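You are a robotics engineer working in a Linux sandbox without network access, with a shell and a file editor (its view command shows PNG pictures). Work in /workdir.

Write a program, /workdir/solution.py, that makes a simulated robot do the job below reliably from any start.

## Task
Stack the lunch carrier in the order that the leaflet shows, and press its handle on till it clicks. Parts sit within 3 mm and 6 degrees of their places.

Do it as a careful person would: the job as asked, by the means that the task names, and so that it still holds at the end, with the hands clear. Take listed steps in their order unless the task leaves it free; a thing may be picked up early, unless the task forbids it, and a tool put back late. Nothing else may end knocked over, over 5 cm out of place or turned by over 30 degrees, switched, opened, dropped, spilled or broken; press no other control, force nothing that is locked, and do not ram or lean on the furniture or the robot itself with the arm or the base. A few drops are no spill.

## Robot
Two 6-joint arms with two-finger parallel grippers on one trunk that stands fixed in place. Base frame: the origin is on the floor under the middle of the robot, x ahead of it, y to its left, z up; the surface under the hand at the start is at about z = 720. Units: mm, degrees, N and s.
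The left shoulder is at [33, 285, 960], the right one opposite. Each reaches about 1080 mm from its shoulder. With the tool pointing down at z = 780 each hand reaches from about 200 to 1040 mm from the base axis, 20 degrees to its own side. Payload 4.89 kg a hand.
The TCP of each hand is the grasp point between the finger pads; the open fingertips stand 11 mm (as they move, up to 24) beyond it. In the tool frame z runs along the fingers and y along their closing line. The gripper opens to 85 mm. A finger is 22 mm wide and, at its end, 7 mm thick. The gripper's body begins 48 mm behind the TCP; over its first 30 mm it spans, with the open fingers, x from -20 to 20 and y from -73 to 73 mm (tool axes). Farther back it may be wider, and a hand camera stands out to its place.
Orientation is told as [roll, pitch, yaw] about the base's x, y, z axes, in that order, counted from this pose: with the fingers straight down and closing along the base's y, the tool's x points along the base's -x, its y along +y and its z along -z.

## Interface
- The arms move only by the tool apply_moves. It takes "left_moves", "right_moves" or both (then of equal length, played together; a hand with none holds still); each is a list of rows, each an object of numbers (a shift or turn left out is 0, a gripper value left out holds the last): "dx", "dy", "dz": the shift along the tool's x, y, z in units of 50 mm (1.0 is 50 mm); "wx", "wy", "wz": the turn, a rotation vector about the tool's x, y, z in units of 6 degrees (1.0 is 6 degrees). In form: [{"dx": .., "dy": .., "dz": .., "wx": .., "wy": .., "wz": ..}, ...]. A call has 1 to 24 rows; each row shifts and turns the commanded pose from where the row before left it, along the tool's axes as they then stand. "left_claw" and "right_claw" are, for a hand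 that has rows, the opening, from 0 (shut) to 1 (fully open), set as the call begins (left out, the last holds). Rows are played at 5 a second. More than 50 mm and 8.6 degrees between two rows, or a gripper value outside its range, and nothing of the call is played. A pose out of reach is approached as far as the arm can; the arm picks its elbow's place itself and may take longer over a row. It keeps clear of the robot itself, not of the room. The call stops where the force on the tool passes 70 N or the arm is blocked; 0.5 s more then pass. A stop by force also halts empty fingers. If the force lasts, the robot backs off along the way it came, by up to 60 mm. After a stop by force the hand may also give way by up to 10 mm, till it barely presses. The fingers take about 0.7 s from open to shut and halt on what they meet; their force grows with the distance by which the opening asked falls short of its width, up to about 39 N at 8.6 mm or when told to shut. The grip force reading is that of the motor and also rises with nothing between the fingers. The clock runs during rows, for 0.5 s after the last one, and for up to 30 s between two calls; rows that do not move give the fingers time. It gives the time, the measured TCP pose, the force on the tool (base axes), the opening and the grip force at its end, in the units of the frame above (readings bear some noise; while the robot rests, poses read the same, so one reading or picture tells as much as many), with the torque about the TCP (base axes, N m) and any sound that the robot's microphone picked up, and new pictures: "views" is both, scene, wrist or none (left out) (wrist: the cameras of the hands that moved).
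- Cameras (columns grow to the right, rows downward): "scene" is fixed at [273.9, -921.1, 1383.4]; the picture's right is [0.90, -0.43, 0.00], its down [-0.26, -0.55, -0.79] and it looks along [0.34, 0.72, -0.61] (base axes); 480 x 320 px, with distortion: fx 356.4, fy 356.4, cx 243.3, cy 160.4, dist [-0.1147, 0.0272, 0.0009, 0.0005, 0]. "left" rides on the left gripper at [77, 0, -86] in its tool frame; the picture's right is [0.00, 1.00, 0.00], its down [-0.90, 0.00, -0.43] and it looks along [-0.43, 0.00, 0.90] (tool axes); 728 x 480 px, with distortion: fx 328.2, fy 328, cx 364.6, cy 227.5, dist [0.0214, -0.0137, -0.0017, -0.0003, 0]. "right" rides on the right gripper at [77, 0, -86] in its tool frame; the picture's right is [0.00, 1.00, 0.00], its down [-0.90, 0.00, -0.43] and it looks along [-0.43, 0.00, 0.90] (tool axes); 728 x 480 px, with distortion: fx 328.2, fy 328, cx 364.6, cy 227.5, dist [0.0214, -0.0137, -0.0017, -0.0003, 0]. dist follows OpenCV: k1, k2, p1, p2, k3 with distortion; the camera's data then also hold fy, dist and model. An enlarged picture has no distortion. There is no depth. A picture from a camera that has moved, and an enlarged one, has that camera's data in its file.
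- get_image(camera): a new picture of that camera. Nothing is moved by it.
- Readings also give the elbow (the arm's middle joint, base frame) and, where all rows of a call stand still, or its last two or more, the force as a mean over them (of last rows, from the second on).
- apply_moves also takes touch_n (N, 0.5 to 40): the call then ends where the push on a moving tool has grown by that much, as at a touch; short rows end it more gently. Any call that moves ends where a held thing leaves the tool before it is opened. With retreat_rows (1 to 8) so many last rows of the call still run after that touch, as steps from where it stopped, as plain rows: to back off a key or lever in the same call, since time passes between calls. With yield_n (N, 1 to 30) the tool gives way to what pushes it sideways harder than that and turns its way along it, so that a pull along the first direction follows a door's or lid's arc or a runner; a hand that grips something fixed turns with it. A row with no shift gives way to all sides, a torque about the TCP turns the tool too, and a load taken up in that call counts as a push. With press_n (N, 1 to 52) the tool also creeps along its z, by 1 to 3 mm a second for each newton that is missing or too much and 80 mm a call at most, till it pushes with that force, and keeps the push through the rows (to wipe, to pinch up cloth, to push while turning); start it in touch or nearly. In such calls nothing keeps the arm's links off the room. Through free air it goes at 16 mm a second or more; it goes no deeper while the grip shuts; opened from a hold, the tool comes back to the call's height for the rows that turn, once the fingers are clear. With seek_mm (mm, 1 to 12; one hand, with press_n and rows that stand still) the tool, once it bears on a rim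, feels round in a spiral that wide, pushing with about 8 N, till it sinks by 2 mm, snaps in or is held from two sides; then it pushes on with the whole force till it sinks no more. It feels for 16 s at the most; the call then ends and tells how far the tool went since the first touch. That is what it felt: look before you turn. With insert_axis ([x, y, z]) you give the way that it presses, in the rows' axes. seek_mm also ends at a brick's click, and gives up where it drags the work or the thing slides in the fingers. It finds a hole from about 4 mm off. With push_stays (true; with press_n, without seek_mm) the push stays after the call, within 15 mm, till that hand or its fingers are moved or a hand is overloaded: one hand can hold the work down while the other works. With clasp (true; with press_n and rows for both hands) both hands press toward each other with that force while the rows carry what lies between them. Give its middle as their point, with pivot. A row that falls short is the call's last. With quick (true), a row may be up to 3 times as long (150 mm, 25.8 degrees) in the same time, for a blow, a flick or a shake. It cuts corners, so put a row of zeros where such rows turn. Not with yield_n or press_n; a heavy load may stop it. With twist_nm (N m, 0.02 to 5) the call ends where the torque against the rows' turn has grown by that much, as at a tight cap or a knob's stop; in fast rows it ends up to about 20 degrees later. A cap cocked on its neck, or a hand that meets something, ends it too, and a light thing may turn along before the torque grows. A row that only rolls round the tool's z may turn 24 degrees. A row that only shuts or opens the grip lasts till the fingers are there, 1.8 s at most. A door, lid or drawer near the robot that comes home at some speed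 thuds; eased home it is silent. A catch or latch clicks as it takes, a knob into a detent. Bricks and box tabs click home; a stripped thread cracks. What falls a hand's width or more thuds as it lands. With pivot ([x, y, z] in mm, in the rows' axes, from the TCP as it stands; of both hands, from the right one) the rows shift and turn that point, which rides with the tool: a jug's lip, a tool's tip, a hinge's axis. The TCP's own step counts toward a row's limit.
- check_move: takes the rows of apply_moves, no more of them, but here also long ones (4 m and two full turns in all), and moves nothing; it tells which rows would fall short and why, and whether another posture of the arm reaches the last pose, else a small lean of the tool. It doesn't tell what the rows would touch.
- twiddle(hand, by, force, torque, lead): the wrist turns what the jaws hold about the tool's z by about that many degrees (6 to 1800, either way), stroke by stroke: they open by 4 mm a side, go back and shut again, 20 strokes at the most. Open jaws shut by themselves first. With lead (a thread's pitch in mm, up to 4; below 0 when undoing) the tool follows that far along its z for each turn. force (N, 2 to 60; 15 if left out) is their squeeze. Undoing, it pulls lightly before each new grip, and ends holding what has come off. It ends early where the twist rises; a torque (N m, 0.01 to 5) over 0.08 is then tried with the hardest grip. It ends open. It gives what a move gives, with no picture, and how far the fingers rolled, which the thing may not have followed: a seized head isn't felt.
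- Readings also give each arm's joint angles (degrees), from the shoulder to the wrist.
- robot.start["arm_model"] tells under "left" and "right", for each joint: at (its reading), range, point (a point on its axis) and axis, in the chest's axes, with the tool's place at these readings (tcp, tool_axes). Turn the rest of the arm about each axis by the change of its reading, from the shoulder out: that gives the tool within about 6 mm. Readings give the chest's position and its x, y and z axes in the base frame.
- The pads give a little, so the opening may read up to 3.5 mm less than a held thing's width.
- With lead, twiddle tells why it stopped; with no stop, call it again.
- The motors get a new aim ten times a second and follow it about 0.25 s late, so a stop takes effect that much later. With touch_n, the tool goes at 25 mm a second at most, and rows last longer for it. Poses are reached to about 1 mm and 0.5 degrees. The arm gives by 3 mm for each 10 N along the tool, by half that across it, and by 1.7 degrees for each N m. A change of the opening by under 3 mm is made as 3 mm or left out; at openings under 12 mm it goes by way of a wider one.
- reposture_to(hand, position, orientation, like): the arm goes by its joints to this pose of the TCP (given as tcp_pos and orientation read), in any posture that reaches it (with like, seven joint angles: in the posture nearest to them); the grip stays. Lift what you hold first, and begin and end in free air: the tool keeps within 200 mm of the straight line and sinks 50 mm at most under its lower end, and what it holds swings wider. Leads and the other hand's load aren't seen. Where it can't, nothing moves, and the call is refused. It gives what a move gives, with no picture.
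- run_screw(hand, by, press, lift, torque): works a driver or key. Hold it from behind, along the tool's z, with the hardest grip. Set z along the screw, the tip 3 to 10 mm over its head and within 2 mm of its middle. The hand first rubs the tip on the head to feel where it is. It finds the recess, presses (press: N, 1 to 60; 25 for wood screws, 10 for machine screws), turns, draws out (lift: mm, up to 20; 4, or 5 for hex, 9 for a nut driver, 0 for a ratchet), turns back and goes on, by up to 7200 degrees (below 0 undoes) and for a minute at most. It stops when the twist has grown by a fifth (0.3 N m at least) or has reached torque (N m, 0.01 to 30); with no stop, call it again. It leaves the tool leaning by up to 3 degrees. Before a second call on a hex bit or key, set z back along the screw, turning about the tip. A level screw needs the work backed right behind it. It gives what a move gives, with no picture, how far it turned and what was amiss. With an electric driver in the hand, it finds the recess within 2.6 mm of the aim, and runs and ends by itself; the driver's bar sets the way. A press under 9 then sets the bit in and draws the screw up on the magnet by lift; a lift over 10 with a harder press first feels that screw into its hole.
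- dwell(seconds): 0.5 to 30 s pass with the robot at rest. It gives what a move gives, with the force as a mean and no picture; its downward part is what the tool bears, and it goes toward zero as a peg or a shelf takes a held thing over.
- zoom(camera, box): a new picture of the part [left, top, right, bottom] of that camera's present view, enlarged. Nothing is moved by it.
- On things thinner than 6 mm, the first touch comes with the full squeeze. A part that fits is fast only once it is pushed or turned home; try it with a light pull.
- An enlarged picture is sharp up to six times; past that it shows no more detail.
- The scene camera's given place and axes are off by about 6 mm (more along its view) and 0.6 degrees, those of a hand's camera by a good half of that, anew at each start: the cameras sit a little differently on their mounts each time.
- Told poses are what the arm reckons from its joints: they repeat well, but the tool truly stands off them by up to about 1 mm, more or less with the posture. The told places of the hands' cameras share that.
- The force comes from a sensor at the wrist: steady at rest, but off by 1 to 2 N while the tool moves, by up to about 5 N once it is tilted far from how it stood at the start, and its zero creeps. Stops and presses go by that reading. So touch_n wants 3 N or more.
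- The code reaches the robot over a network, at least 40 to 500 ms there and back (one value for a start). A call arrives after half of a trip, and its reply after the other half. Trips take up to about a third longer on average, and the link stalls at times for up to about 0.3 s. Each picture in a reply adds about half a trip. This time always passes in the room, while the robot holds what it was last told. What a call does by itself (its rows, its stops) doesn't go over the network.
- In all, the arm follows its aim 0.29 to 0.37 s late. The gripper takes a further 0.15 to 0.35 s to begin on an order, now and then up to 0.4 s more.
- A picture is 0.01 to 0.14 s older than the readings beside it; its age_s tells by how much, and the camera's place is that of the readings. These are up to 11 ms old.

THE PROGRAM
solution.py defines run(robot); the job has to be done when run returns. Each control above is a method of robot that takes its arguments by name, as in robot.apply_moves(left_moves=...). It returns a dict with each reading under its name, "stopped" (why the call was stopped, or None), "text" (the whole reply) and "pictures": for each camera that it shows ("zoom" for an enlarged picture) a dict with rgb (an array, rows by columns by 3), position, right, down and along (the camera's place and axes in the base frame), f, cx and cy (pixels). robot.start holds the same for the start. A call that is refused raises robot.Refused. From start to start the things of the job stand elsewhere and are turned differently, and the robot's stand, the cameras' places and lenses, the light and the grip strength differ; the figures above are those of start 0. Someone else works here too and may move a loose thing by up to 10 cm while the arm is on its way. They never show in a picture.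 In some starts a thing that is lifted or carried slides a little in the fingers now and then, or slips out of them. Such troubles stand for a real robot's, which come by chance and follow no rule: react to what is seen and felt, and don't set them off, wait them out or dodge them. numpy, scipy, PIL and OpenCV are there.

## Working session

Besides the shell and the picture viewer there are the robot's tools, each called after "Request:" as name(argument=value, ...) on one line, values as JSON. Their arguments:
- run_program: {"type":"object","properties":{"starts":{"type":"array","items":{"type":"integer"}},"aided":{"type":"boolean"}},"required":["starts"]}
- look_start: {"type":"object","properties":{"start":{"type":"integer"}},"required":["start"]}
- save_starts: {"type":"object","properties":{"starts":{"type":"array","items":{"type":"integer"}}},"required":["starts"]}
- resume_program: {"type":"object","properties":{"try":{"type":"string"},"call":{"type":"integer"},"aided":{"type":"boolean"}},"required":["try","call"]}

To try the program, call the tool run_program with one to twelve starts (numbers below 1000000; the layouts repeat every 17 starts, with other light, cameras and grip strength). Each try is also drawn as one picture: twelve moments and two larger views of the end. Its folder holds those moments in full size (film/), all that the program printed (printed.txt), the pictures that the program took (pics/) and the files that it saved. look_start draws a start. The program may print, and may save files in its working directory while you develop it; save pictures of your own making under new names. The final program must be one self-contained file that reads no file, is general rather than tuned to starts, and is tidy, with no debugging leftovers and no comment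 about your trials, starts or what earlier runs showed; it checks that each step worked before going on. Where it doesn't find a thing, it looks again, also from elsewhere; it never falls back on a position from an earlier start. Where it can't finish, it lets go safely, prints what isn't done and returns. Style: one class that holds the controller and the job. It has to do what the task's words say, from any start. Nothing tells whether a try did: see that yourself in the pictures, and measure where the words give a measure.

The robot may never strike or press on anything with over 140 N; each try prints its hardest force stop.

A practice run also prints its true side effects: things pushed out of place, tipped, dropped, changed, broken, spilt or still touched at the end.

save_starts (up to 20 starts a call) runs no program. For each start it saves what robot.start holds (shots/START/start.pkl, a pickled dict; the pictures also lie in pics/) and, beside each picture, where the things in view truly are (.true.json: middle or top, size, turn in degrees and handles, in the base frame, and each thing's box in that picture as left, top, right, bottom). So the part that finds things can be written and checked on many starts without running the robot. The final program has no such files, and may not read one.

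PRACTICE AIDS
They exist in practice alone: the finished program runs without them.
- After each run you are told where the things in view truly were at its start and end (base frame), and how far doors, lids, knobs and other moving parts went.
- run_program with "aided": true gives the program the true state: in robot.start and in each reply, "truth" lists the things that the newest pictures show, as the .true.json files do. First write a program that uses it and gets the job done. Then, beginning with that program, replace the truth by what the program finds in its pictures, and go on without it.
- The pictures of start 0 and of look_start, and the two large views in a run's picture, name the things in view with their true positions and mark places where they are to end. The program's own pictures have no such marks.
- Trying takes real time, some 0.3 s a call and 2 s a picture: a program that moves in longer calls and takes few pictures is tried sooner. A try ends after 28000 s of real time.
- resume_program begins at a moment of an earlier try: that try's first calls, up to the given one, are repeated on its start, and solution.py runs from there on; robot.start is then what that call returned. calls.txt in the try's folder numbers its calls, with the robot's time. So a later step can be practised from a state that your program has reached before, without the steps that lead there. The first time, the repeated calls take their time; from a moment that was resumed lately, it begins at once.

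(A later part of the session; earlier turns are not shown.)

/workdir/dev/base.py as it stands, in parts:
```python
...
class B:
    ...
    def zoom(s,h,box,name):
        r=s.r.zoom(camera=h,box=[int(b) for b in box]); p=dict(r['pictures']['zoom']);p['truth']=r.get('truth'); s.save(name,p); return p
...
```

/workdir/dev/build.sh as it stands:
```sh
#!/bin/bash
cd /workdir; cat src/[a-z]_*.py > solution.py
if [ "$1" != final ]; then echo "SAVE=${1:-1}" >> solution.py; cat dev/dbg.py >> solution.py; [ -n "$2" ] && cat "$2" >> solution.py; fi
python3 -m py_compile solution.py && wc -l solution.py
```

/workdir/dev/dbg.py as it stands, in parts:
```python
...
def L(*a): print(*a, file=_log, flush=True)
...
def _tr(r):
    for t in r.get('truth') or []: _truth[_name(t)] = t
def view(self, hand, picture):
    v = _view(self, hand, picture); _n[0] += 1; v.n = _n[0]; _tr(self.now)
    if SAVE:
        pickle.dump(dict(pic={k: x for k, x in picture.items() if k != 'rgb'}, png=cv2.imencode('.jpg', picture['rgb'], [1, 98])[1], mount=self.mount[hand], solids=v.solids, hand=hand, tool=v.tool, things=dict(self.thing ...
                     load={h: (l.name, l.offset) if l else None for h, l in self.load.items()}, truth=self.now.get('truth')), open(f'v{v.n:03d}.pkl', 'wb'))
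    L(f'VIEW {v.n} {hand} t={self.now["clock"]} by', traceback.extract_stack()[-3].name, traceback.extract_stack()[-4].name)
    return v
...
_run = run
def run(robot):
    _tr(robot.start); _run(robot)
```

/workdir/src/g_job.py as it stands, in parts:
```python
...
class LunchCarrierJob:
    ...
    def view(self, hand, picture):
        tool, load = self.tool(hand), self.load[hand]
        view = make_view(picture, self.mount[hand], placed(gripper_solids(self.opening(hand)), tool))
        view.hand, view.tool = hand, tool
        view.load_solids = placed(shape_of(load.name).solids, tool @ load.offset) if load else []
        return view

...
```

```bash
cd /workdir; cat src/g_job.py
```

```text
# ---------------------------------------------------------------- the job

HANDS = ("left", "right")
SIDE = {"left": 1, "right": -1}
THINGS = ("red", "yellow", "blue", "lid", "leaflet", "frame", "handle")
WORK_AREA = (np.array([300.0, -820.0]), np.array([1200.0, 480.0]))
SAFE_HEIGHT = 1030.0
APPROACH = 70.0


class LunchCarrierJob:
    """Finds the parts, reads the leaflet, stacks the carrier and presses its handle on."""

    def __init__(self, robot):
        self.robot = robot
        self.now = robot.start
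        self.arms = {hand: self.arm_model(hand) for hand in HANDS}
        self.mount = {hand: np.eye(4) for hand in HANDS}
        self.load = {hand: None for hand in HANDS}
        self.things = {}
        self.stacked = {}
        self.fitter, self.helper = "right", "left"
        self.table_area = None
        self.heard = ""

    def arm_model(self, hand):
        model = self.now["arm_model"][hand]
        at, limits, points, axes = (np.array(model[key], float)[JOINTS] for key in ("at", "range", "point", "axis"))
        chest = pose(self.now["chest position"], np.array(self.now["chest axes"]).T)
        tool = pose(model["tcp"], Rotation.from_matrix(np.array(model["tool_axes"]).T).as_matrix())
        return Record(at=at, low=limits[:, 0], high=limits[:, 1], points=points, axes=unit(axes), chest=chest,
                      tool=tool, shoulder=carry(chest, points[0]))

    # ------------------------------------------------------------ readings and plain moves

    def tool(self, hand):
        rotation = Rotation.from_euler("xyz", self.now[f"{hand}_orientation"], degrees=True).as_matrix()
        return pose(self.now[f"{hand}_tcp_pos"], rotation @ FINGERS_DOWN)

    def opening(self, hand):
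        return self.now[f"{hand}_gripper_width"]

    def angles(self, hand):
        return np.array(self.now[f"{hand}_joint angles"], float)[JOINTS]

    def play(self, hand, path, **options):
        """Moves the tool through the poses; returns why it stopped short, or None."""
        rows, previous = [], self.tool(hand)
        for p in path:
            step = inverse(previous) @ p
            values = np.r_[step[:3, 3] / 50, turn_vector(step[:3, :3]) / 6]
            rows.append(dict(zip(("dx", "dy", "dz", "wx", "wy", "wz"), values.tolist())))
            previous = p
        for first in range(0, len(rows), 24):
            self.now = self.robot.apply_moves(**{f"{hand}_moves": rows[first:first + 24]}, **options)
            self.heard += f" {self.now.get('heard') or ''}"
            self.check_hold(hand)
            if self.now["stopped"]:
                return self.now["stopped"]
        return None

    def check_hold(self, hand):
        load = self.load[hand]
        if load and ("left the tool" in (self.now["stopped"] or "") or self.opening(hand) < load.grip.width[0]):
            self.load[hand] = None
            self.things[load.name] = standing(*(self.tool(hand) @ load.offset)[:2, 3])
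            raise RuntimeError(f"the {load.name} slipped out of the {hand} hand")

    def line(self, hand, goal, step=25.0, **options):
        return self.play(hand, path_between(self.tool(hand), goal, step), **options)

    def settle(self, hand, goal):
        """Brings the measured pose onto the goal as closely as the arm allows."""
        for _ in range(4):
            error = difference(goal, self.tool(hand))
            if np.linalg.norm(error[:3]) < 0.3 and np.linalg.norm(error[3:]) < 0.17:
                return
            if self.play(hand, path_between(self.tool(hand), goal, 15, 4) + [goal]):
                raise RuntimeError(f"the {hand} hand met something while lining up")

    def set_fingers(self, hand, opening):
        self.play(hand, [self.tool(hand)] * 3, **{f"{hand}_claw": min(1.0, opening / 85)})

    def rise(self, hand, distance):
        """Goes straight up by the distance, or as far as the arm reaches."""
        while distance > 10 and self.reach(hand, shifted(self.tool(hand), distance * Z)) is None:
            distance -= 10
        self.line(hand, shifted(self.tool(hand), distance * Z), 15)

    # ------------------------------------------------------------ planning

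    def reach(self, hand, goal):
        return arm_angles(self.arms[hand], goal, self.arms[hand].at, unwind=True)

    def solids(self, but=()):
        """The solids of all known things that are not in a hand."""
        but = set(but) | {load.name for load in self.load.values() if load}
        return [solid for name, p in self.things.items() if name not in but
                for solid in placed(shape_of(name).solids, p)]

    def clearance(self, hand, tool, angles, solids, opening=None, load=None):
        """The least distance from the solids to the hand, its arm and its load."""
        spheres = hand_spheres(self.opening(hand) if opening is None else opening)
        joints = arm_links(self.arms[hand], angles)[1]
        arm = np.vstack([np.linspace(joints[2], joints[3], 5), joints[4]])
        points, radii = np.vstack([carry(tool, spheres[:, :3]), arm]), np.r_[spheres[:, 3], [62] * len(arm)]
        if load:
            body = carry(tool @ load.offset, body_points(load.name))
            points, radii = np.vstack([points, body]), np.r_[radii, [3] * len(body)]
        return (distances(points, solids) - radii).min()

    def pose_cost(self, hand, tool, but=(), opening=None, load=None, least=4.0):
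        """How awkward a tool pose is; infinite if it is out of reach or too near to something."""
        angles = self.reach(hand, tool)
        if angles is None:
            return np.inf
        clearance = self.clearance(hand, tool, angles, self.solids(but), opening, load)
        if clearance < least:
            return np.inf
        return 3 * max(0, 30 - clearance) + 1.5 * max(0, 55 - angles[2]) + 0.15 * abs(angles[5]) \
            + max(0, abs(angles[5]) - 140) + 0.3 * abs(angles[4] - 90)

    def raised(self, hand, tool, height):
        """The pose above a tool pose at that height, drawn in towards the shoulder if the reach needs it."""
        above = shifted(tool, max(0, height - tool[2, 3]) * Z)
        inward = unit((self.arms[hand].shoulder - tool[:3, 3]) * [1, 1, 0])
        for distance in range(0, 200, 20):
            if self.reach(hand, shifted(above, distance * inward)) is not None:
                return shifted(above, distance * inward)
        return above

    def path_cost(self, hand, path, solids):
        angles, cost = self.angles(hand), len(path)
        for tool in path:
            angles = arm_angles(self.arms[hand], tool, angles)
            if angles is None:
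                return np.inf
            clearance = self.clearance(hand, tool, angles, solids, load=self.load[hand])
            if clearance < 2:
                return np.inf
            cost += (max(0, 55 - clearance) / 22) ** 2
        return cost

    def travel(self, hand, goal, opening=None):
        """Takes the hand to a pose in free air by the safest of several routes."""
        start, solids = self.tool(hand), self.solids() + [box([750, -150, TABLE], [900, 900, 35])]
        if "frame" not in self.things or "leaflet" not in self.things:
            solids.append(box([750, -150, TABLE], [900, 900, min(265, start[2, 3] - TABLE - 30)]))
        best, least = None, np.inf
        for height, long_way in product((0, 880, 950, 1030, 1090), (False, True)):
            if (height and height <= min(start[2, 3], goal[2, 3])) or (long_way and best):
                continue
            corners = [start, self.raised(hand, start, height), self.raised(hand, goal, height), goal]
            legs = [(a, b, long_way and i == 1) for i, (a, b) in enumerate(zip(corners, corners[1:]))
                    if i == 1 or not np.allclose(a, b)]
            cost = self.path_cost(hand, [p for a, b, way in legs for p in path_between(a, b, 20, 7, way)], solids)
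            if cost < least:
                best, least = legs, cost
        if best is None:
            raise RuntimeError(f"the {hand} hand has no free way to {np.round(goal[:3, 3])}")
        step = 22 if self.load[hand] else 40
        path = [p for a, b, way in best for p in path_between(a, b, step, step / 5, way) + [b]]
        claw = {} if opening is None else {f"{hand}_claw": min(1.0, opening / 85)}
        stopped = self.play(hand, path, **claw)
        if stopped or np.linalg.norm(difference(goal, self.tool(hand))[:3]) > 25:
            raise RuntimeError(f"the {hand} hand did not get through: {stopped or 'it fell short'}")

    def park(self, hand):
        goal = pose([430, 520 * SIDE[hand], 1060], FINGERS_DOWN)
        if np.linalg.norm(difference(goal, self.tool(hand))) > 20:
            self.travel(hand, goal)

    def make_way(self, hand):
        """Parks the other hand so that this one is free to work."""
        self.park(HANDS[1 - HANDS.index(hand)])

    # ------------------------------------------------------------ looking

    def view(self, hand, picture):
        tool, load = self.tool(hand), self.load[hand]
        view = make_view(picture, self.mount[hand], placed(gripper_solids(self.opening(hand)), tool))
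        view.hand, view.tool = hand, tool
        view.load_solids = placed(shape_of(load.name).solids, tool @ load.offset) if load else []
        return view

    def look(self, hand, points=None):
        """A picture from a hand's camera, enlarged about the points if any are given."""
        if points is not None:
            tool = self.tool(hand)
            lens = self.robot.start["pictures"][hand]
            whole = make_view(lens)
            whole.camera = tool @ CAMERA @ self.mount[hand]
            whole.eye = whole.camera[:3, 3]
            pixels = project(whole, points)
            low, high = np.maximum(pixels.min(0) - 18, 0), np.minimum(pixels.max(0) + 18, whole.size)
            if (high - low > 40).all() and (high - low < 0.85 * whole.size).all():
                self.now = self.robot.zoom(camera=hand, box=[int(v) for v in np.r_[low, high]])
                return self.view(hand, self.now["pictures"]["zoom"])
        self.now = self.robot.get_image(camera=hand)
        return self.view(hand, self.now["pictures"][hand])

    def look_at(self, hand, name):
        return self.look(hand, carry(self.things[name], shape_of(name).outline[:, :3]))

    def aimed(self, hand, target, distance, yaw=0.0, pitch=0.0, off_axis=(0, 0)):
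        """The tool pose from which the camera sees the target; the yaw counts from the arm's own direction."""
        toward = np.asarray(target) - self.arms[hand].shoulder
        rotation = turn((np.degrees(np.arctan2(toward[1], toward[0])) + yaw) * Z) @ turn(pitch * Y) @ FINGERS_DOWN
        in_tool = carry(CAMERA, distance * unit(np.array([*off_axis, 1.0])))
        return pose(target - rotation @ in_tool, rotation)

    def go_to_see(self, hand, target, distance, skip=0):
        """Moves to the handiest place that looks down on the target, or to one of the next best."""
        options = []
        for yaw, pitch, extra in product((0, 45, -45, 90, -90), (8, -5, -20), (0, 60)):
            tool = self.aimed(hand, target, distance + extra, yaw, pitch, (0, -0.12))
            eye = carry(tool, CAMERA[:3, 3])
            blocked = hidden(eye, target + ring(25, 40, 24)[:, :3], self.solids(["lid", "handle", *HUES])).mean()
            cost = self.pose_cost(hand, tool, least=30) + 0.3 * extra + 0.5 * abs(pitch - 8) + 60 * blocked
            options.append((cost, yaw, tool))
        options = sorted((o for o in options if np.isfinite(o[0])), key=lambda o: o[0])
        if not options:
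            raise RuntimeError(f"the {hand} hand cannot get a view of {np.round(target)}")
        yaws = list(dict.fromkeys(yaw for _, yaw, _ in options))
        self.travel(hand, next(tool for _, yaw, tool in options if yaw == yaws[skip % len(yaws)]))

    def survey(self, stations):
        """Pictures of the table from high above, at (x, sideways, yaw) for each hand."""
        views = []
        for hand in HANDS:
            self.make_way(hand)
            for x, y, yaw in stations:
                goal = pose([x, -170 + y * SIDE[hand], 1095], turn(yaw * Z) @ turn(8 * Y) @ FINGERS_DOWN)
                if self.reach(hand, goal) is not None:
                    self.travel(hand, goal, opening=0)
                    views.append(self.look(hand))
        return views

    def identify(self, names, views, area=WORK_AREA, freedom=ON_TABLE):
        """Searches the pictures for the named things and notes where they are; returns those found."""
        found, fits = [], {}
        for name in names:
            shape = shape_of(name)
            if id(shape) not in fits:
                unsure = [other for other in names if other not in found]
                fits[id(shape)] = search(views, shape, *area, self.solids(unsure), freedom)
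            result = next((r for r in fits[id(shape)] if is_thing(name, r)), None)
            if result:
                self.things[name] = result.pose
                found.append(name)
        return found

    def calibrate(self, hand, name):
        """Finds how the camera really sits on the hand by looking at one tin from several sides."""
        self.make_way(hand)
        sightings, target = [], carry(self.things[name], TIN_HEIGHT * Z)
        for yaw, pitch, off_axis, extra in ((0, 0, (0, -0.1), 0), (75, 5, (-0.4, -0.2), 0), (20, -22, (0, -0.1), 90),
                                            (-25, 14, (0.4, -0.15), 60), (-90, -5, (0, -0.25), 0)):
            tools = (self.aimed(hand, target, d + extra, yaw, pitch, off_axis) for d in range(250, 520, 10))
            lowest = SAFE_HEIGHT if "frame" not in self.things or "leaflet" not in self.things else 0
            tool = next((t for t in tools if t[2, 3] > lowest and np.isfinite(self.pose_cost(hand, t, least=60))), None)
            if tool is None:
                continue
            self.travel(hand, tool, opening=85)
            view, guess = self.look_at(hand, name), self.things[name]
            fits = [fit([view], TIN, shifted(guess, depth * view.camera[:3, 2]), (15, 15, 15, 3, 3, 5), 9.0,
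                        self.solids([name])) for depth in (0, -10, 10)]
            result = max(fits, key=lambda r: r.support)
            if result.support > 0.6:
                result.view = view
                sightings.append(result)
        if len(sightings) < 3:
            return False
        mount, disagreement = solve_mount(sightings)
        if disagreement > 2.5:
            return False
        self.mount[hand] = mount
        return True

    def get_bearings(self):
        """Calibrates both cameras and finds all the things."""
        rounds = ([(500, 240, 0), (720, 240, 0)], [(600, 420, 0), (640, 100, 50), (760, 330, -50)],
                  [(450, 330, 90), (700, 150, -90), (560, 60, 0)])
        views, uncalibrated = [], list(HANDS)
        for stations in rounds:
            views += self.survey(stations)
            if uncalibrated:
                self.identify(list(HUES), views, freedom=(20, 20, 8, 0.5, 0.5, 10))
            for hand in uncalibrated[::-1]:
                tins = sorted((name for name in HUES if name in self.things), key=lambda name: abs(
                    np.linalg.norm(self.things[name][:2, 3] - self.arms[hand].shoulder[:2]) - 620))
                if any(self.calibrate(hand, name) for name in tins[:2]):
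                    uncalibrated.remove(hand)
            for view in views:
                view.camera = view.told @ self.mount[view.hand]
                view.eye = view.camera[:3, 3]
            if not uncalibrated and len(self.identify(THINGS, views)) == len(THINGS):
                break
        else:
            missing = [name for name in THINGS if name not in self.things]
            raise RuntimeError(f"not found: {', '.join(missing)}" if missing else "the cameras are not calibrated")
        places = np.array([p[:2, 3] for name, p in self.things.items() if name != "leaflet"])
        self.table_area = places.min(0), places.max(0)
        self.fitter, self.helper = sorted(HANDS, key=lambda hand: np.linalg.norm(
            self.things["frame"][:2, 3] - self.arms[hand].shoulder[:2]))

    def read_leaflet(self):
        hand = self.fitter
        self.make_way(hand)
        for yaw, distance in ((0, 430), (25, 430), (-25, 430), (0, 520), (45, 480), (-45, 480)):
            target = carry(self.things["leaflet"] @ LEAFLET_FACE, [20, 110, 0])
            tool = self.aimed(hand, target, distance, yaw, -20, (0, -0.2))
            if not np.isfinite(self.pose_cost(hand, tool, least=40)):
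                continue
            self.travel(hand, tool, opening=0)
            view, place = self.look(hand), self.things["leaflet"][:2, 3]
            if self.identify(["leaflet"], [view], (place - 130, place + 130)):
                order = leaflet_order(view, self.things["leaflet"])
                if order:
                    return order
        raise RuntimeError("the leaflet could not be read")
```

```bash
cd /workdir; python3 - <<'E'
import re
s=open('src/g_job.py').read()
s=s.replace('''                self.now = self.robot.zoom(camera=hand, box=[int(v) for v in np.r_[low, high]])
                return self.view(hand, self.now["pictures"]["zoom"])
        self.now = self.robot.get_image(camera=hand)
        return self.view(hand, self.now["pictures"][hand])
''','''                reply = self.robot.zoom(camera=hand, box=[int(v) for v in np.r_[low, high]])
                return self.view(hand, reply["pictures"]["zoom"])
        return self.view(hand, self.robot.get_image(camera=hand)["pictures"][hand])
''')
open('src/g_job.py','w').write(s)
d=open('dev/dbg.py').read()
d=d.replace("v.n = _n[0]; _tr(self.now)","v.n = _n[0]; _tr(_last[0])").replace("truth=self.now.get('truth'))","truth=_last[0].get('truth'))")
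d=d.replace('''def run(robot):
    _tr(robot.start); _run(robot)''','''_last = [{}]
class _Proxy:
    def __init__(s, r): s._r = r; s.start = r.start; s.Refused = r.Refused
    def __getattr__(s, k):
        f = getattr(s._r, k)
        def g(**kw):
            _last[0] = f(**kw); return _last[0]
        return g
def run(robot):
    _tr(robot.start)
    try: _run(_Proxy(robot))
    finally: L('CPU total', time.process_time())''')
open('dev/dbg.py','w').write(d)
E
dev/build.sh 1; cat dev/lib.py dev/mont.py dev/truths.py
```

```text
1049 solution.py
import glob,pickle,json,sys,time
exec(''.join(open(f).read() for f in sorted(glob.glob('/workdir/src/[a-e]_*.py'))))
np.set_printoptions(precision=2,suppress=True,linewidth=170)
def draw(view,shape,p,others=(),im=None,col=(0,255,0)):
    if im is None: im=np.clip(view.image[...,::-1],0,255).astype(np.uint8).copy()
    o=visible_outline(view,shape,p,others)
    for u in project(view,o.points): cv2.circle(im,(int(round(u[0]*16)),int(round(u[1]*16))),12,col,-1,cv2.LINE_AA,4)
    return im
def grid(ims,nc,sc=.7,out='/workdir/dev/m.png'):
    W,H=int(728*sc),int(480*sc); ims=[cv2.resize(i,(W,H),interpolation=cv2.INTER_AREA) for i in ims]
    while len(ims)%nc: ims.append(ims[0]*0)
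    cv2.imwrite(out,np.vstack([np.hstack(ims[i:i+nc]) for i in range(0,len(ims),nc)]))
import sys,cv2,numpy as np
out=sys.argv[1]; nc=int(sys.argv[2]); fs=sys.argv[3:]
sc=1.0
if fs[0].startswith('s='): sc=float(fs[0][2:]); fs=fs[1:]
W,H=int(728*sc),int(480*sc)
ims=[]
for f in fs:
    im=cv2.imread(f); k=min(W/im.shape[1],H/im.shape[0]); im=cv2.resize(im,None,fx=k,fy=k,interpolation=cv2.INTER_AREA if k<1 else cv2.INTER_CUBIC)
    c=np.zeros((H,W,3),np.uint8); c[:min(H,im.shape[0]),:min(W,im.shape[1])]=im[:H,:W]
    cv2.putText(c,'/'.join(f.split('/')[-2:])[-40:],(3,12),0,0.4,(0,255,0),1); ims.append(c)
while len(ims)%nc: ims.append(ims[0]*0)
cv2.imwrite(out,np.vstack([np.hstack(ims[i:i+nc]) for i in range(0,len(ims),nc)]))
import json,pickle,glob
def truth(s):
    T={}
    for f in glob.glob(f'/workdir/shots/{s}/pics/*.true.json'):
        for t in json.load(open(f))['things']: T[t['name']]=t
    return T
if __name__=='__main__':
  for s in range(17):
    d=pickle.load(open(f'shots/{s}/start.pkl','rb'))
    print('---',s,d['left_tcp_pos'],d['left_orientation'],d['right_tcp_pos'],d['right_orientation'],'chest',d['chest position'],d['chest axes'][0],'scene',d['pictures']['scene']['position'], d['pictures']['left']['f'], d['pictures']['left']['rgb'].shape)
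    for n,t in sorted(truth(s).items()): print('   ',n,t['centre'],t['size'],t['yaw'],t['foot_top_z'],{k:v for k,v in t.items() if k not in('name','centre','size','yaw','tilt','foot_top_z','box')})
```

Request:
run_program(starts=[1,10], aided=true)

```text
start 1: the program ran to its end; ended at 146 s after 46 calls; force stops 0; side effects: none; picture: runs/006_start1/film.png
truly, at the start (base frame, mm): lunch carrier frame middle [756.0, -235.0, 819.0], turned 163.0 degrees; red lunch tin middle [636.0, -453.0, 747.0], turned -159.0 degrees; blue lunch tin middle [557.0, 64.0, 747.0], turned 125.0 degrees; yellow lunch tin middle [909.0, -499.0, 747.0], turned -86.0 degrees; lunch carrier lid middle [764.0, -15.0, 736.0], turned 48.0 degrees; lunch carrier handle middle [604.0, -242.0, 732.0], turned -88.0 degrees
truly, at the end (base frame, mm): lunch carrier frame middle [756.0, -235.0, 819.0], turned 163.0 degrees; red lunch tin middle [636.0, -453.0, 747.0], turned -159.0 degrees; blue lunch tin middle [557.0, 64.0, 747.0], turned 125.0 degrees; yellow lunch tin middle [909.0, -499.0, 747.0], turned -86.0 degrees; lunch carrier lid middle [764.0, -15.0, 736.0], turned 48.0 degrees; lunch carrier handle middle [604.0, -242.0, 732.0], turned -88.0 degrees; leaflet middle [1004.0, -163.0, 853.0], turned -93.0 degrees
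['red', 'blue', 'yellow']

start 10: the program ran to its end; ended at 98 s after 34 calls; force stops 0; side effects: none; picture: runs/006_start10/film.png
truly, at the start (base frame, mm): lunch carrier frame middle [777.0, -134.0, 819.0], turned -89.0 degrees; red lunch tin middle [600.0, -389.0, 747.0], turned -102.0 degrees; blue lunch tin middle [661.0, 113.0, 747.0], turned -41.0 degrees; yellow lunch tin middle [794.0, -398.0, 747.0], turned 151.0 degrees; lunch carrier lid middle [596.0, -95.0, 736.0], turned 144.0 degrees; lunch carrier handle middle [856.0, 249.0, 732.0], turned 41.0 degrees
truly, at the end (base frame, mm): lunch carrier frame middle [777.0, -134.0, 819.0], turned -89.0 degrees; red lunch tin middle [600.0, -389.0, 747.0], turned -102.0 degrees; blue lunch tin middle [661.0, 113.0, 747.0], turned -41.0 degrees; yellow lunch tin middle [794.0, -398.0, 747.0], turned 151.0 degrees; lunch carrier lid middle [596.0, -95.0, 736.0], turned 144.0 degrees; lunch carrier handle middle [856.0, 249.0, 732.0], turned 41.0 degrees; leaflet middle [1005.0, -239.0, 853.0], turned -90.0 degrees
['red', 'blue', 'yellow']
```

```bash
cd /workdir; cut -c1-220 runs/006_start1/log.txt; echo; grep -v '^  t=' runs/006_start10/log.txt | cut -c1-200
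```

```text
  t=2.8 r make_way/park/travel n=10 [429.5, -520.1, 1059.8] [0.0, -0.1, 0.0] err 0.5 0.10 F [0.0, -0.3, 1.0] w 85.1   
  t=4.6 l get_bearings/survey/travel n=5 [500.0, 70.5, 1095.3] [-0.2, 7.9, 0.0] err 0.6 0.22 F [-0.1, 0.0, 0.3] w 0.0 {'left_claw': 0.0}  
VIEW 1 left t=4.6 by survey get_bearings
  t=7.2 l get_bearings/survey/travel n=7 [720.2, 69.6, 1094.4] [0.2, 8.1, 0.0] err 0.7 0.22 F [-0.1, -0.1, 0.3] w 0.0 {'left_claw': 0.0}  
VIEW 2 left t=7.2 by survey get_bearings
  t=11.4 l make_way/park/travel n=15 [429.8, 520.7, 1060.1] [-0.1, -0.2, -0.1] err 0.7 0.25 F [0.0, -0.1, 0.4] w 0.0   
  t=13.3 r get_bearings/survey/travel n=5 [499.8, -410.3, 1095.6] [0.0, 8.0, 0.0] err 0.7 0.00 F [-0.2, -0.7, -0.3] w 0.0 {'right_claw': 0.0}  
VIEW 3 right t=13.3 by survey get_bearings
  t=16.0 r get_bearings/survey/travel n=7 [720.6, -409.9, 1094.3] [0.1, 8.0, 0.0] err 0.9 0.10 F [0.0, -0.4, -0.2] w 0.0 {'right_claw': 0.0}  
VIEW 4 right t=16.0 by survey get_bearings
  IDENT red [ 634.75 -453.66  734.02   20.78    0.1 ] 0.89 ([636.0, -453.0, 747.0], -159.0, 0)
  IDENT yellow [ 912.21 -502.91  725.59   94.83    0.15] 0.63 ([909.0, -499.0, 747.0], -86.0, 0)
  IDENT blue [559.81  62.54 715.76 124.66   0.04] 0.9 ([557.0, 64.0, 747.0], 125.0, 0)
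  cpu 3.0
  t=21.2 r <genexpr>/calibrate/travel n=5 [592.8, -451.8, 1032.1] [0.0, 0.1, -3.2] err 0.7 0.18 F [0.7, -0.1, 0.1] w 85.1 {'right_claw': 1.0}  
VIEW 5 right t=21.2 by look_at calibrate
    fit calibrate ['red'] sup 0.90 n 399 d [-2.68  0.42  1.01  0.08 -0.61  0.11] at [ 632.07 -453.24  735.03   20.89    0.7 ]
    fit calibrate ['red'] sup 0.90 n 399 d [ 1.59  0.18 -8.02  0.08 -0.61  0.11] at [ 632.06 -453.24  735.04   20.89    0.69]
    fit calibrate ['red'] sup 0.90 n 399 d [-6.96  0.66 10.03  0.08 -0.62  0.11] at [ 632.08 -453.24  735.02   20.89    0.7 ]
  t=26.0 r <genexpr>/calibrate/travel n=17 [510.1, -397.5, 1036.2] [0.0, 5.1, 71.6] err 0.8 0.11 F [0.6, 0.1, -0.4] w 85.1 {'right_claw': 1.0}  
VIEW 6 right t=26.0 by look_at calibrate
    fit calibrate ['red'] sup 0.89 n 406 d [ 2.52 -0.66  0.75  0.4  -0.41  0.06] at [ 637.28 -454.32  734.78   20.83    0.6 ]
    fit calibrate ['red'] sup 0.89 n 406 d [ 3.65  2.64 -8.62  0.4  -0.41  0.06] at [ 637.27 -454.33  734.78   20.83    0.6 ]
    fit calibrate ['red'] sup 0.89 n 406 d [ 1.4  -3.97 10.12  0.4  -0.41  0.06] at [ 637.28 -454.32  734.77   20.83    0.6 ]
  t=29.1 r <genexpr>/calibrate/travel n=9 [478.7, -500.9, 1035.9] [-0.1, -22.2, 16.5] err 0.7 0.29 F [0.3, -0.4, -0.3] w 85.1 {'right_claw': 1.0}  
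VIEW 7 right t=29.1 by look_at calibrate
    fit calibrate ['red'] sup 0.51 n 400 d [-1.63 -1.14 -6.21 -0.93  2.79 -0.38] at [ 633.13 -454.81  727.82   20.4     2.88]
    fit calibrate ['red'] sup 0.86 n 402 d [ 0.6  -0.46 -8.07  0.23 -0.7   0.05] at [ 628.25 -456.2   732.68   20.83    0.81]
    fit calibrate ['red'] sup 0.51 n 400 d [-8.57 -3.16  0.38 -0.86  2.7  -0.36] at [ 633.28 -454.74  727.67   20.42    2.77]
  t=32.2 r <genexpr>/calibrate/travel n=9 [600.7, -590.0, 1029.2] [0.1, 14.4, -28.4] err 1.2 0.42 F [-0.3, 0.1, 0.5] w 85.1 {'right_claw': 1.0}  
VIEW 8 right t=32.2 by look_at calibrate
    fit calibrate ['red'] sup 0.91 n 407 d [ 0.3   0.19  1.53  0.19 -0.66 -0.04] at [ 635.05 -453.47  735.55   20.74    0.76]
    fit calibrate ['red'] sup 0.91 n 407 d [ 2.03 -0.72 -8.27  0.19 -0.66 -0.04] at [ 635.05 -453.47  735.56   20.74    0.75]
    fit calibrate ['red'] sup 0.91 n 407 d [-1.42  1.11 11.33  0.19 -0.66 -0.04] at [ 635.06 -453.46  735.55   20.74    0.76]
  t=35.6 r <genexpr>/calibrate/travel n=10 [635.8, -440.6, 1035.6] [0.3, -5.1, -93.3] err 0.6 0.32 F [-0.3, -1.4, 0.0] w 85.1 {'right_claw': 1.0}  
VIEW 9 right t=35.6 by look_at calibrate
    fit calibrate ['red'] sup 0.92 n 401 d [ 0.12  8.15  0.19 -0.3  -0.11  0.1 ] at [ 634.87 -445.51  734.22   20.87    0.4 ]
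    fit calibrate ['red'] sup 0.92 n 401 d [-0.12  3.07 -8.41 -0.29 -0.1   0.1 ] at [ 634.87 -445.51  734.22   20.87    0.39]
    fit calibrate ['red'] sup 0.43 n 408 d [ 1.44 12.63 -0.22  7.37 -2.96 -0.44] at [ 635.96 -446.11  725.19   20.05    7.92]
MOUNT [ 2.24  1.87 16.51  0.73 -0.04  0.03] dis 0.96 5
  t=39.5 r make_way/park/travel n=13 [430.0, -519.8, 1060.3] [-0.3, 0.0, -0.1] err 0.4 0.32 F [0.0, -0.2, -0.2] w 85.1   
  t=43.8 l <genexpr>/calibrate/travel n=17 [520.6, 90.9, 1032.4] [0.0, 0.0, -35.2] err 0.4 0.36 F [0.3, 0.0, 0.3] w 85.1 {'left_claw': 1.0}  
VIEW 10 left t=43.8 by look_at calibrate
    fit calibrate ['red'] sup 0.87 n 399 d [-1.1  -0.73  2.94 -0.44 -0.85  0.04] at [558.71  61.81 718.7  124.7    0.98]
    fit calibrate ['red'] sup 0.87 n 399 d [ 2.42 -3.22 -6.08 -0.45 -0.85  0.04] at [558.71  61.81 718.71 124.7    0.97]
    fit calibrate ['red'] sup 0.87 n 399 d [-4.62  1.75 11.96 -0.45 -0.86  0.04] at [558.71  61.8  718.7  124.7    0.98]
  t=47.4 l <genexpr>/calibrate/travel n=11 [478.0, 179.9, 1035.9] [0.1, 5.1, 39.3] err 0.7 0.20 F [0.1, -0.5, -0.1] w 85.1 {'left_claw': 1.0}  
VIEW 11 left t=47.4 by look_at calibrate
    fit calibrate ['red'] sup 0.87 n 406 d [-0.71  2.12  2.49  0.02 -0.93 -0.03] at [559.09  64.66 718.25 124.63   0.93]
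    fit calibrate ['red'] sup 0.87 n 406 d [ 1.98  4.33 -6.88  0.02 -0.93 -0.02] at [559.09  64.66 718.26 124.63   0.93]
    fit calibrate ['red'] sup 0.87 n 406 d [-3.4  -0.09 11.85  0.02 -0.94 -0.02] at [559.1   64.66 718.25 124.63   0.93]
  t=50.5 l <genexpr>/calibrate/travel n=9 [389.4, 109.8, 1032.8] [0.3, -22.0, -15.8] err 0.6 0.30 F [0.1, 0.5, -0.2] w 85.1 {'left_claw': 1.0}  
VIEW 12 left t=50.5 by look_at calibrate
    fit calibrate ['red'] sup 0.89 n 405 d [-1.27 -0.1   4.22 -0.02 -0.8   0.02] at [558.53  62.44 719.99 124.68   0.8 ]
    fit calibrate ['red'] sup 0.89 n 405 d [ 5.84 -2.06 -2.53 -0.01 -0.8   0.04] at [558.53  62.45 719.99 124.7    0.8 ]
    fit calibrate ['red'] sup 0.89 n 405 d [-8.37  1.87 10.96 -0.02 -0.8   0.03] at [558.54  62.44 719.98 124.69   0.8 ]
  t=54.8 l <genexpr>/calibrate/travel n=15 [452.3, -38.3, 1030.3] [0.0, 13.8, -60.7] err 0.4 0.24 F [0.2, 0.1, -0.3] w 85.1 {'left_claw': 1.0}  
VIEW 13 left t=54.8 by look_at calibrate
    fit calibrate ['red'] sup 0.88 n 400 d [-2.76 -1.21  2.5  -0.03 -1.02 -0.05] at [557.04  61.33 718.27 124.61   1.01]
    fit calibrate ['red'] sup 0.88 n 400 d [-1.76 -2.99 -7.28 -0.03 -1.01 -0.05] at [557.04  61.33 718.28 124.61   1.01]
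    fit calibrate ['red'] sup 0.88 n 400 d [-3.77  0.57 12.29 -0.03 -1.02 -0.05] at [557.04  61.34 718.26 124.61   1.01]
  t=59.4 l <genexpr>/calibrate/travel n=16 [570.2, 78.0, 1036.3] [-0.2, -5.4, -125.1] err 0.7 0.63 F [-0.6, 0.0, 0.3] w 85.1 {'left_claw': 1.0}  
VIEW 14 left t=59.4 by look_at calibrate
    fit calibrate ['red'] sup 0.88 n 400 d [-4.27 -0.29  2.81 -0.56 -0.1   0.21] at [555.54  62.25 718.58 124.87   0.61]
    fit calibrate ['red'] sup 0.88 n 400 d [-7.23 -4.47 -5.78 -0.55 -0.1   0.21] at [555.53  62.25 718.58 124.87   0.6 ]
    fit calibrate ['red'] sup 0.87 n 400 d [-1.31  3.89 11.4  -0.56 -0.1   0.21] at [555.54  62.25 718.58 124.87   0.61]
MOUNT [ 0.47  2.33  0.15  0.64  0.03 -0.06] dis 0.84 5
  IDENT red [ 636.24 -451.52  719.59   20.79    0.  ] 0.89 ([636.0, -453.0, 747.0], -159.0, 0)
  IDENT yellow MISSING  ([909.0, -499.0, 747.0], -86.0, 0)
  IDENT blue [557.53  63.12 718.64 124.87   0.  ] 0.88 ([557.0, 64.0, 747.0], 125.0, 0)
  IDENT lid [763.07 -15.62 718.74  -0.     0.  ] 0.99 ([764.0, -15.0, 736.0], 48.0, 0)
  IDENT leaflet [ 903.83 -157.06  719.6    -3.02    0.02] 0.94 
  IDENT frame [ 755.09 -234.21  721.14  162.94    0.15] 0.77 ([756.0, -235.0, 819.0], 163.0, 0)
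  IDENT handle [ 626.07 -239.13  736.71  -88.53  100.02] 0.83 ([604.0, -242.0, 732.0], -88.0, 100)
  cpu 27.4
  t=91.3 l get_bearings/survey/travel n=17 [600.2, 250.0, 1095.5] [-0.2, 7.7, -0.3] err 0.5 0.45 F [0.4, -0.3, 0.0] w 0.0 {'left_claw': 0.0}  
VIEW 15 left t=91.3 by survey get_bearings
  t=94.6 l get_bearings/survey/travel n=10 [640.0, -70.6, 1093.2] [0.5, 7.8, 49.9] err 1.9 0.56 F [-0.1, 0.0, 0.0] w 0.0 {'left_claw': 0.0}  
VIEW 16 left t=94.6 by survey get_bearings
  t=98.6 l get_bearings/survey/travel n=14 [759.2, 160.6, 1094.7] [-0.1, 7.9, -49.7] err 1.0 0.34 F [0.1, 0.2, -0.1] w 0.0 {'left_claw': 0.0}  
VIEW 17 left t=98.6 by survey get_bearings
  t=102.6 l make_way/park/travel n=14 [430.1, 521.0, 1058.7] [0.0, -0.1, 0.1] err 1.6 0.14 F [-0.3, 0.2, 0.3] w 0.0   
  t=104.7 r get_bearings/survey/travel n=6 [600.0, -589.8, 1094.1] [0.2, 8.0, 0.1] err 0.9 0.21 F [-0.5, -0.2, 0.3] w 0.0 {'right_claw': 0.0}  
VIEW 18 right t=104.7 by survey get_bearings
  t=107.9 r get_bearings/survey/travel n=10 [638.9, -269.5, 1095.6] [0.0, 8.3, 50.2] err 1.3 0.36 F [0.4, -0.5, 0.6] w 0.0 {'right_claw': 0.0}  
VIEW 19 right t=107.9 by survey get_bearings
  t=111.9 r get_bearings/survey/travel n=14 [760.2, -500.8, 1093.3] [0.1, 8.2, -50.2] err 1.9 0.31 F [0.0, -0.5, -0.3] w 0.0 {'right_claw': 0.0}  
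VIEW 20 right t=111.9 by survey get_bearings
  IDENT red [ 636.31 -451.19  718.89   20.59    0.01] 0.91 ([636.0, -453.0, 747.0], -159.0, 0)
  IDENT yellow [ 908.39 -497.4   718.48   93.96    0.06] 0.86 ([909.0, -499.0, 747.0], -86.0, 0)
  IDENT blue [556.77  64.5  719.68 124.73   0.02] 0.93 ([557.0, 64.0, 747.0], 125.0, 0)
  IDENT lid [763.21 -13.31 719.25   0.     0.01] 0.99 ([764.0, -15.0, 736.0], 48.0, 0)
  IDENT leaflet [ 903.83 -157.06  719.6    -3.02    0.02] 0.94 
  IDENT frame [ 755.68 -234.25  719.92  163.2     0.02] 0.8 ([756.0, -235.0, 819.0], 163.0, 0)
  IDENT handle [ 628.98 -242.    737.01  -88.3   100.  ] 0.88 ([604.0, -242.0, 732.0], -88.0, 100)
  cpu 69.0
  t=145.1 r run/read_leaflet/travel n=10 [821.4, -215.0, 1116.4] [-0.1, -20.0, 15.2] err 1.6 0.22 F [-0.6, -0.9, 0.0] w 0.0 {'right_claw': 0.0}  
VIEW 21 right t=145.1 by read_leaflet run
  IDENT leaflet [ 906.53 -156.43  720.83   -2.91    0.09] 0.81 ([1004.0, -163.0, 853.0], -93.0, 0)
  cpu 0.4
CPU total 102.458773591

VIEW 1 left t=4.2 by survey get_bearings
VIEW 2 left t=7.0 by survey get_bearings
VIEW 3 right t=13.3 by survey get_bearings
VIEW 4 right t=16.0 by survey get_bearings
  IDENT red [ 601.89 -385.23  707.67   78.43    0.15] 0.89 ([600.0, -389.0, 747.0], -102.0, 0)
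  IDENT yellow [ 792.25 -386.72  714.33  151.38    0.22] 0.86 ([794.0, -398.0, 747.0], 151.0, 0)
  IDENT blue [659.52 109.55 718.25 140.55   0.27] 0.88 ([661.0, 113.0, 747.0], -41.0, 0)
  cpu 3.1
VIEW 5 right t=22.3 by look_at calibrate
    fit calibrate ['red'] sup 0.92 n 401 d [ 1.05  0.65  5.15  0.04 -0.46 -0.04] at [ 602.93 -384.58  712.82   78.39    0.54]
    fit calibrate ['red'] sup 0.92 n 401 d [ 5.41  0.94 -3.84  0.04 -0.46 -0.04] at [ 602.93 -384.58  712.83   78.39    0.54]
    fit calibrate ['red'] sup 0.92 n 401 d [-3.32  0.36 14.14  0.04 -0.47 -0.04] at [ 602.94 -384.58  712.82   78.39    0.54]
VIEW 6 right t=26.1 by look_at calibrate
    fit calibrate ['red'] sup 0.88 n 408 d [-4.82  0.83  4.68  0.19 -0.29 -0.07] at [ 597.07 -384.41  712.35   78.36    0.47]
    fit calibrate ['red'] sup 0.88 n 408 d [-4.15  4.27 -4.68  0.19 -0.28 -0.07] at [ 597.06 -384.41  712.35   78.36    0.47]
    fit calibrate ['red'] sup 0.88 n 408 d [-5.5  -2.62 14.04  0.19 -0.29 -0.07] at [ 597.07 -384.41  712.35   78.36    0.47]
VIEW 7 right t=29.3 by look_at calibrate
    fit calibrate ['red'] sup 0.86 n 407 d [ 1.92  2.29  7.77  0.21 -0.58  0.09] at [ 603.81 -382.94  715.44   78.52    0.72]
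    fit calibrate ['red'] sup 0.87 n 407 d [ 8.68  5.3   1.06  0.21 -0.57  0.09] at [ 603.8  -382.94  715.44   78.52    0.71]
    fit calibrate ['red'] sup 0.87 n 407 d [-4.84 -0.71 14.47  0.21 -0.58  0.1 ] at [ 603.82 -382.93  715.43   78.53    0.72]
VIEW 8 right t=33.9 by look_at calibrate
    fit calibrate ['red'] sup 0.87 n 406 d [ 0.33 -1.13  4.87  0.1  -0.46 -0.12] at [ 602.22 -386.36  712.54   78.3     0.57]
    fit calibrate ['red'] sup 0.87 n 406 d [ 2.18 -1.9  -4.92  0.1  -0.46 -0.12] at [ 602.21 -386.36  712.54   78.3     0.56]
    fit calibrate ['red'] sup 0.87 n 406 d [-1.52 -0.35 14.66  0.1  -0.46 -0.12] at [ 602.22 -386.36  712.54   78.31    0.57]
VIEW 9 right t=37.4 by look_at calibrate
    fit calibrate ['red'] sup 0.90 n 400 d [ 1.23 -6.4   4.91 -0.51 -0.32 -0.11] at [ 603.11 -391.63  712.58   78.32    0.51]
    fit calibrate ['red'] sup 0.31 n 400 d [ -0.28  -8.04 -32.88  -0.16   3.24  -1.71] at [ 601.23 -388.22  683.42   76.73    3.19]
    fit calibrate ['red'] sup 0.90 n 400 d [ 0.85 -1.35 13.52 -0.51 -0.31 -0.11] at [ 603.11 -391.63  712.57   78.32    0.51]
MOUNT [-2.15  3.31 -6.76  0.52 -0.11 -0.03] dis 0.74 5
VIEW 10 left t=45.7 by look_at calibrate
    fit calibrate ['red'] sup 0.86 n 398 d [ 6.02  5.64 -6.   -0.02 -0.86 -1.14] at [665.54 115.19 712.26 139.4    0.97]
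    fit calibrate ['red'] sup 0.86 n 398 d [  9.87   3.68 -15.01  -0.03  -0.85  -1.14] at [665.53 115.19 712.26 139.4    0.96]
    fit calibrate ['red'] sup 0.86 n 398 d [ 2.16  7.59  3.02 -0.03 -0.85 -1.14] at [665.53 115.18 712.25 139.4    0.96]
VIEW 11 left t=49.4 by look_at calibrate
    fit calibrate ['red'] sup 0.29 n 406 d [ 13.43   2.65 -28.86   2.16  -0.77   1.49] at [672.94 112.2  689.39 142.06   2.56]
    fit calibrate ['red'] sup 0.23 n 405 d [ -0.27  -3.99 -14.07  -2.41   5.4   -1.32] at [656.88 102.96 713.54 139.1    5.73]
    fit calibrate ['red'] sup 0.89 n 406 d [-0.34  6.09  2.42 -0.03 -0.57 -1.16] at [661.54 118.24 711.31 139.39   0.69]
VIEW 12 left t=52.7 by look_at calibrate
    fit calibrate ['red'] sup 0.89 n 404 d [ 7.23  6.17 -3.7  -0.02 -0.47 -1.02] at [666.75 115.72 714.55 139.53   0.6 ]
    fit calibrate ['red'] sup 0.89 n 404 d [ 14.55   5.22 -10.4   -0.02  -0.46  -1.01] at [666.72 115.72 714.57 139.53   0.6 ]
    fit calibrate ['red'] sup 0.89 n 404 d [-0.1   7.12  3.   -0.02 -0.47 -1.02] at [666.76 115.72 714.53 139.53   0.61]
VIEW 13 left t=56.0 by look_at calibrate
    fit calibrate ['red'] sup 0.90 n 402 d [ 4.18  5.3  -5.87  0.3  -1.08 -1.31] at [663.69 114.85 712.38 139.23   1.3 ]
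    fit calibrate ['red'] sup 0.90 n 402 d [  5.4    3.69 -15.66   0.3   -1.08  -1.31] at [663.69 114.85 712.39 139.23   1.3 ]
    fit calibrate ['red'] sup 0.49 n 400 d [  4.77  -6.02 -14.85 -12.73   0.7   -1.62] at [665.51 101.93 693.6  139.59  12.49]
VIEW 14 left t=59.5 by look_at calibrate
    fit calibrate ['red'] sup 0.89 n 398 d [ 2.07  0.65 -5.59 -0.46 -0.13 -1.  ] at [661.59 110.2  712.67 139.55   0.3 ]
    fit calibrate ['red'] sup 0.89 n 398 d [ -0.25  -3.84 -14.25  -0.47  -0.13  -1.  ] at [661.59 110.18 712.65 139.55   0.31]
    fit calibrate ['red'] sup 0.89 n 398 d [ 4.38  5.11  3.05 -0.46 -0.14 -1.  ] at [661.59 110.19 712.66 139.55   0.3 ]
MOUNT [-0.43  2.86 -6.78  0.41 -0.27  0.04] dis 0.94 5
  IDENT red [ 599.23 -388.42  716.85   78.45    0.01] 0.89 ([600.0, -389.0, 747.0], -102.0, 0)
  IDENT yellow [ 789.98 -391.42  720.    151.3     0.  ] 0.86 ([794.0, -398.0, 747.0], 151.0, 0)
  IDENT blue [658.4  109.28 719.89 140.1    0.02] 0.89 ([661.0, 113.0, 747.0], -41.0, 0)
  IDENT lid [595.23 -94.31 718.55  -0.     0.01] 0.98 ([596.0, -95.0, 736.0], 144.0, 0)
  IDENT leaflet [ 904.99 -237.21  719.34    0.42    0.04] 0.88 ([1005.0, -239.0, 853.0], -90.0, 0)
  IDENT frame [ 775.19 -137.6   720.91   90.55    0.14] 0.79 ([777.0, -134.0, 819.0], -89.0, 0)
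  IDENT handle [837.92 265.58 735.7   41.17 100.01] 0.67 ([856.0, 249.0, 732.0], 41.0, 100)
  cpu 32.6
VIEW 15 right t=97.5 by read_leaflet run
  IDENT leaflet [ 907.24 -238.53  720.16    0.41    0.04] 0.81 ([1005.0, -239.0, 853.0], -90.0, 0)
  cpu 0.5
CPU total 38.63269584
```

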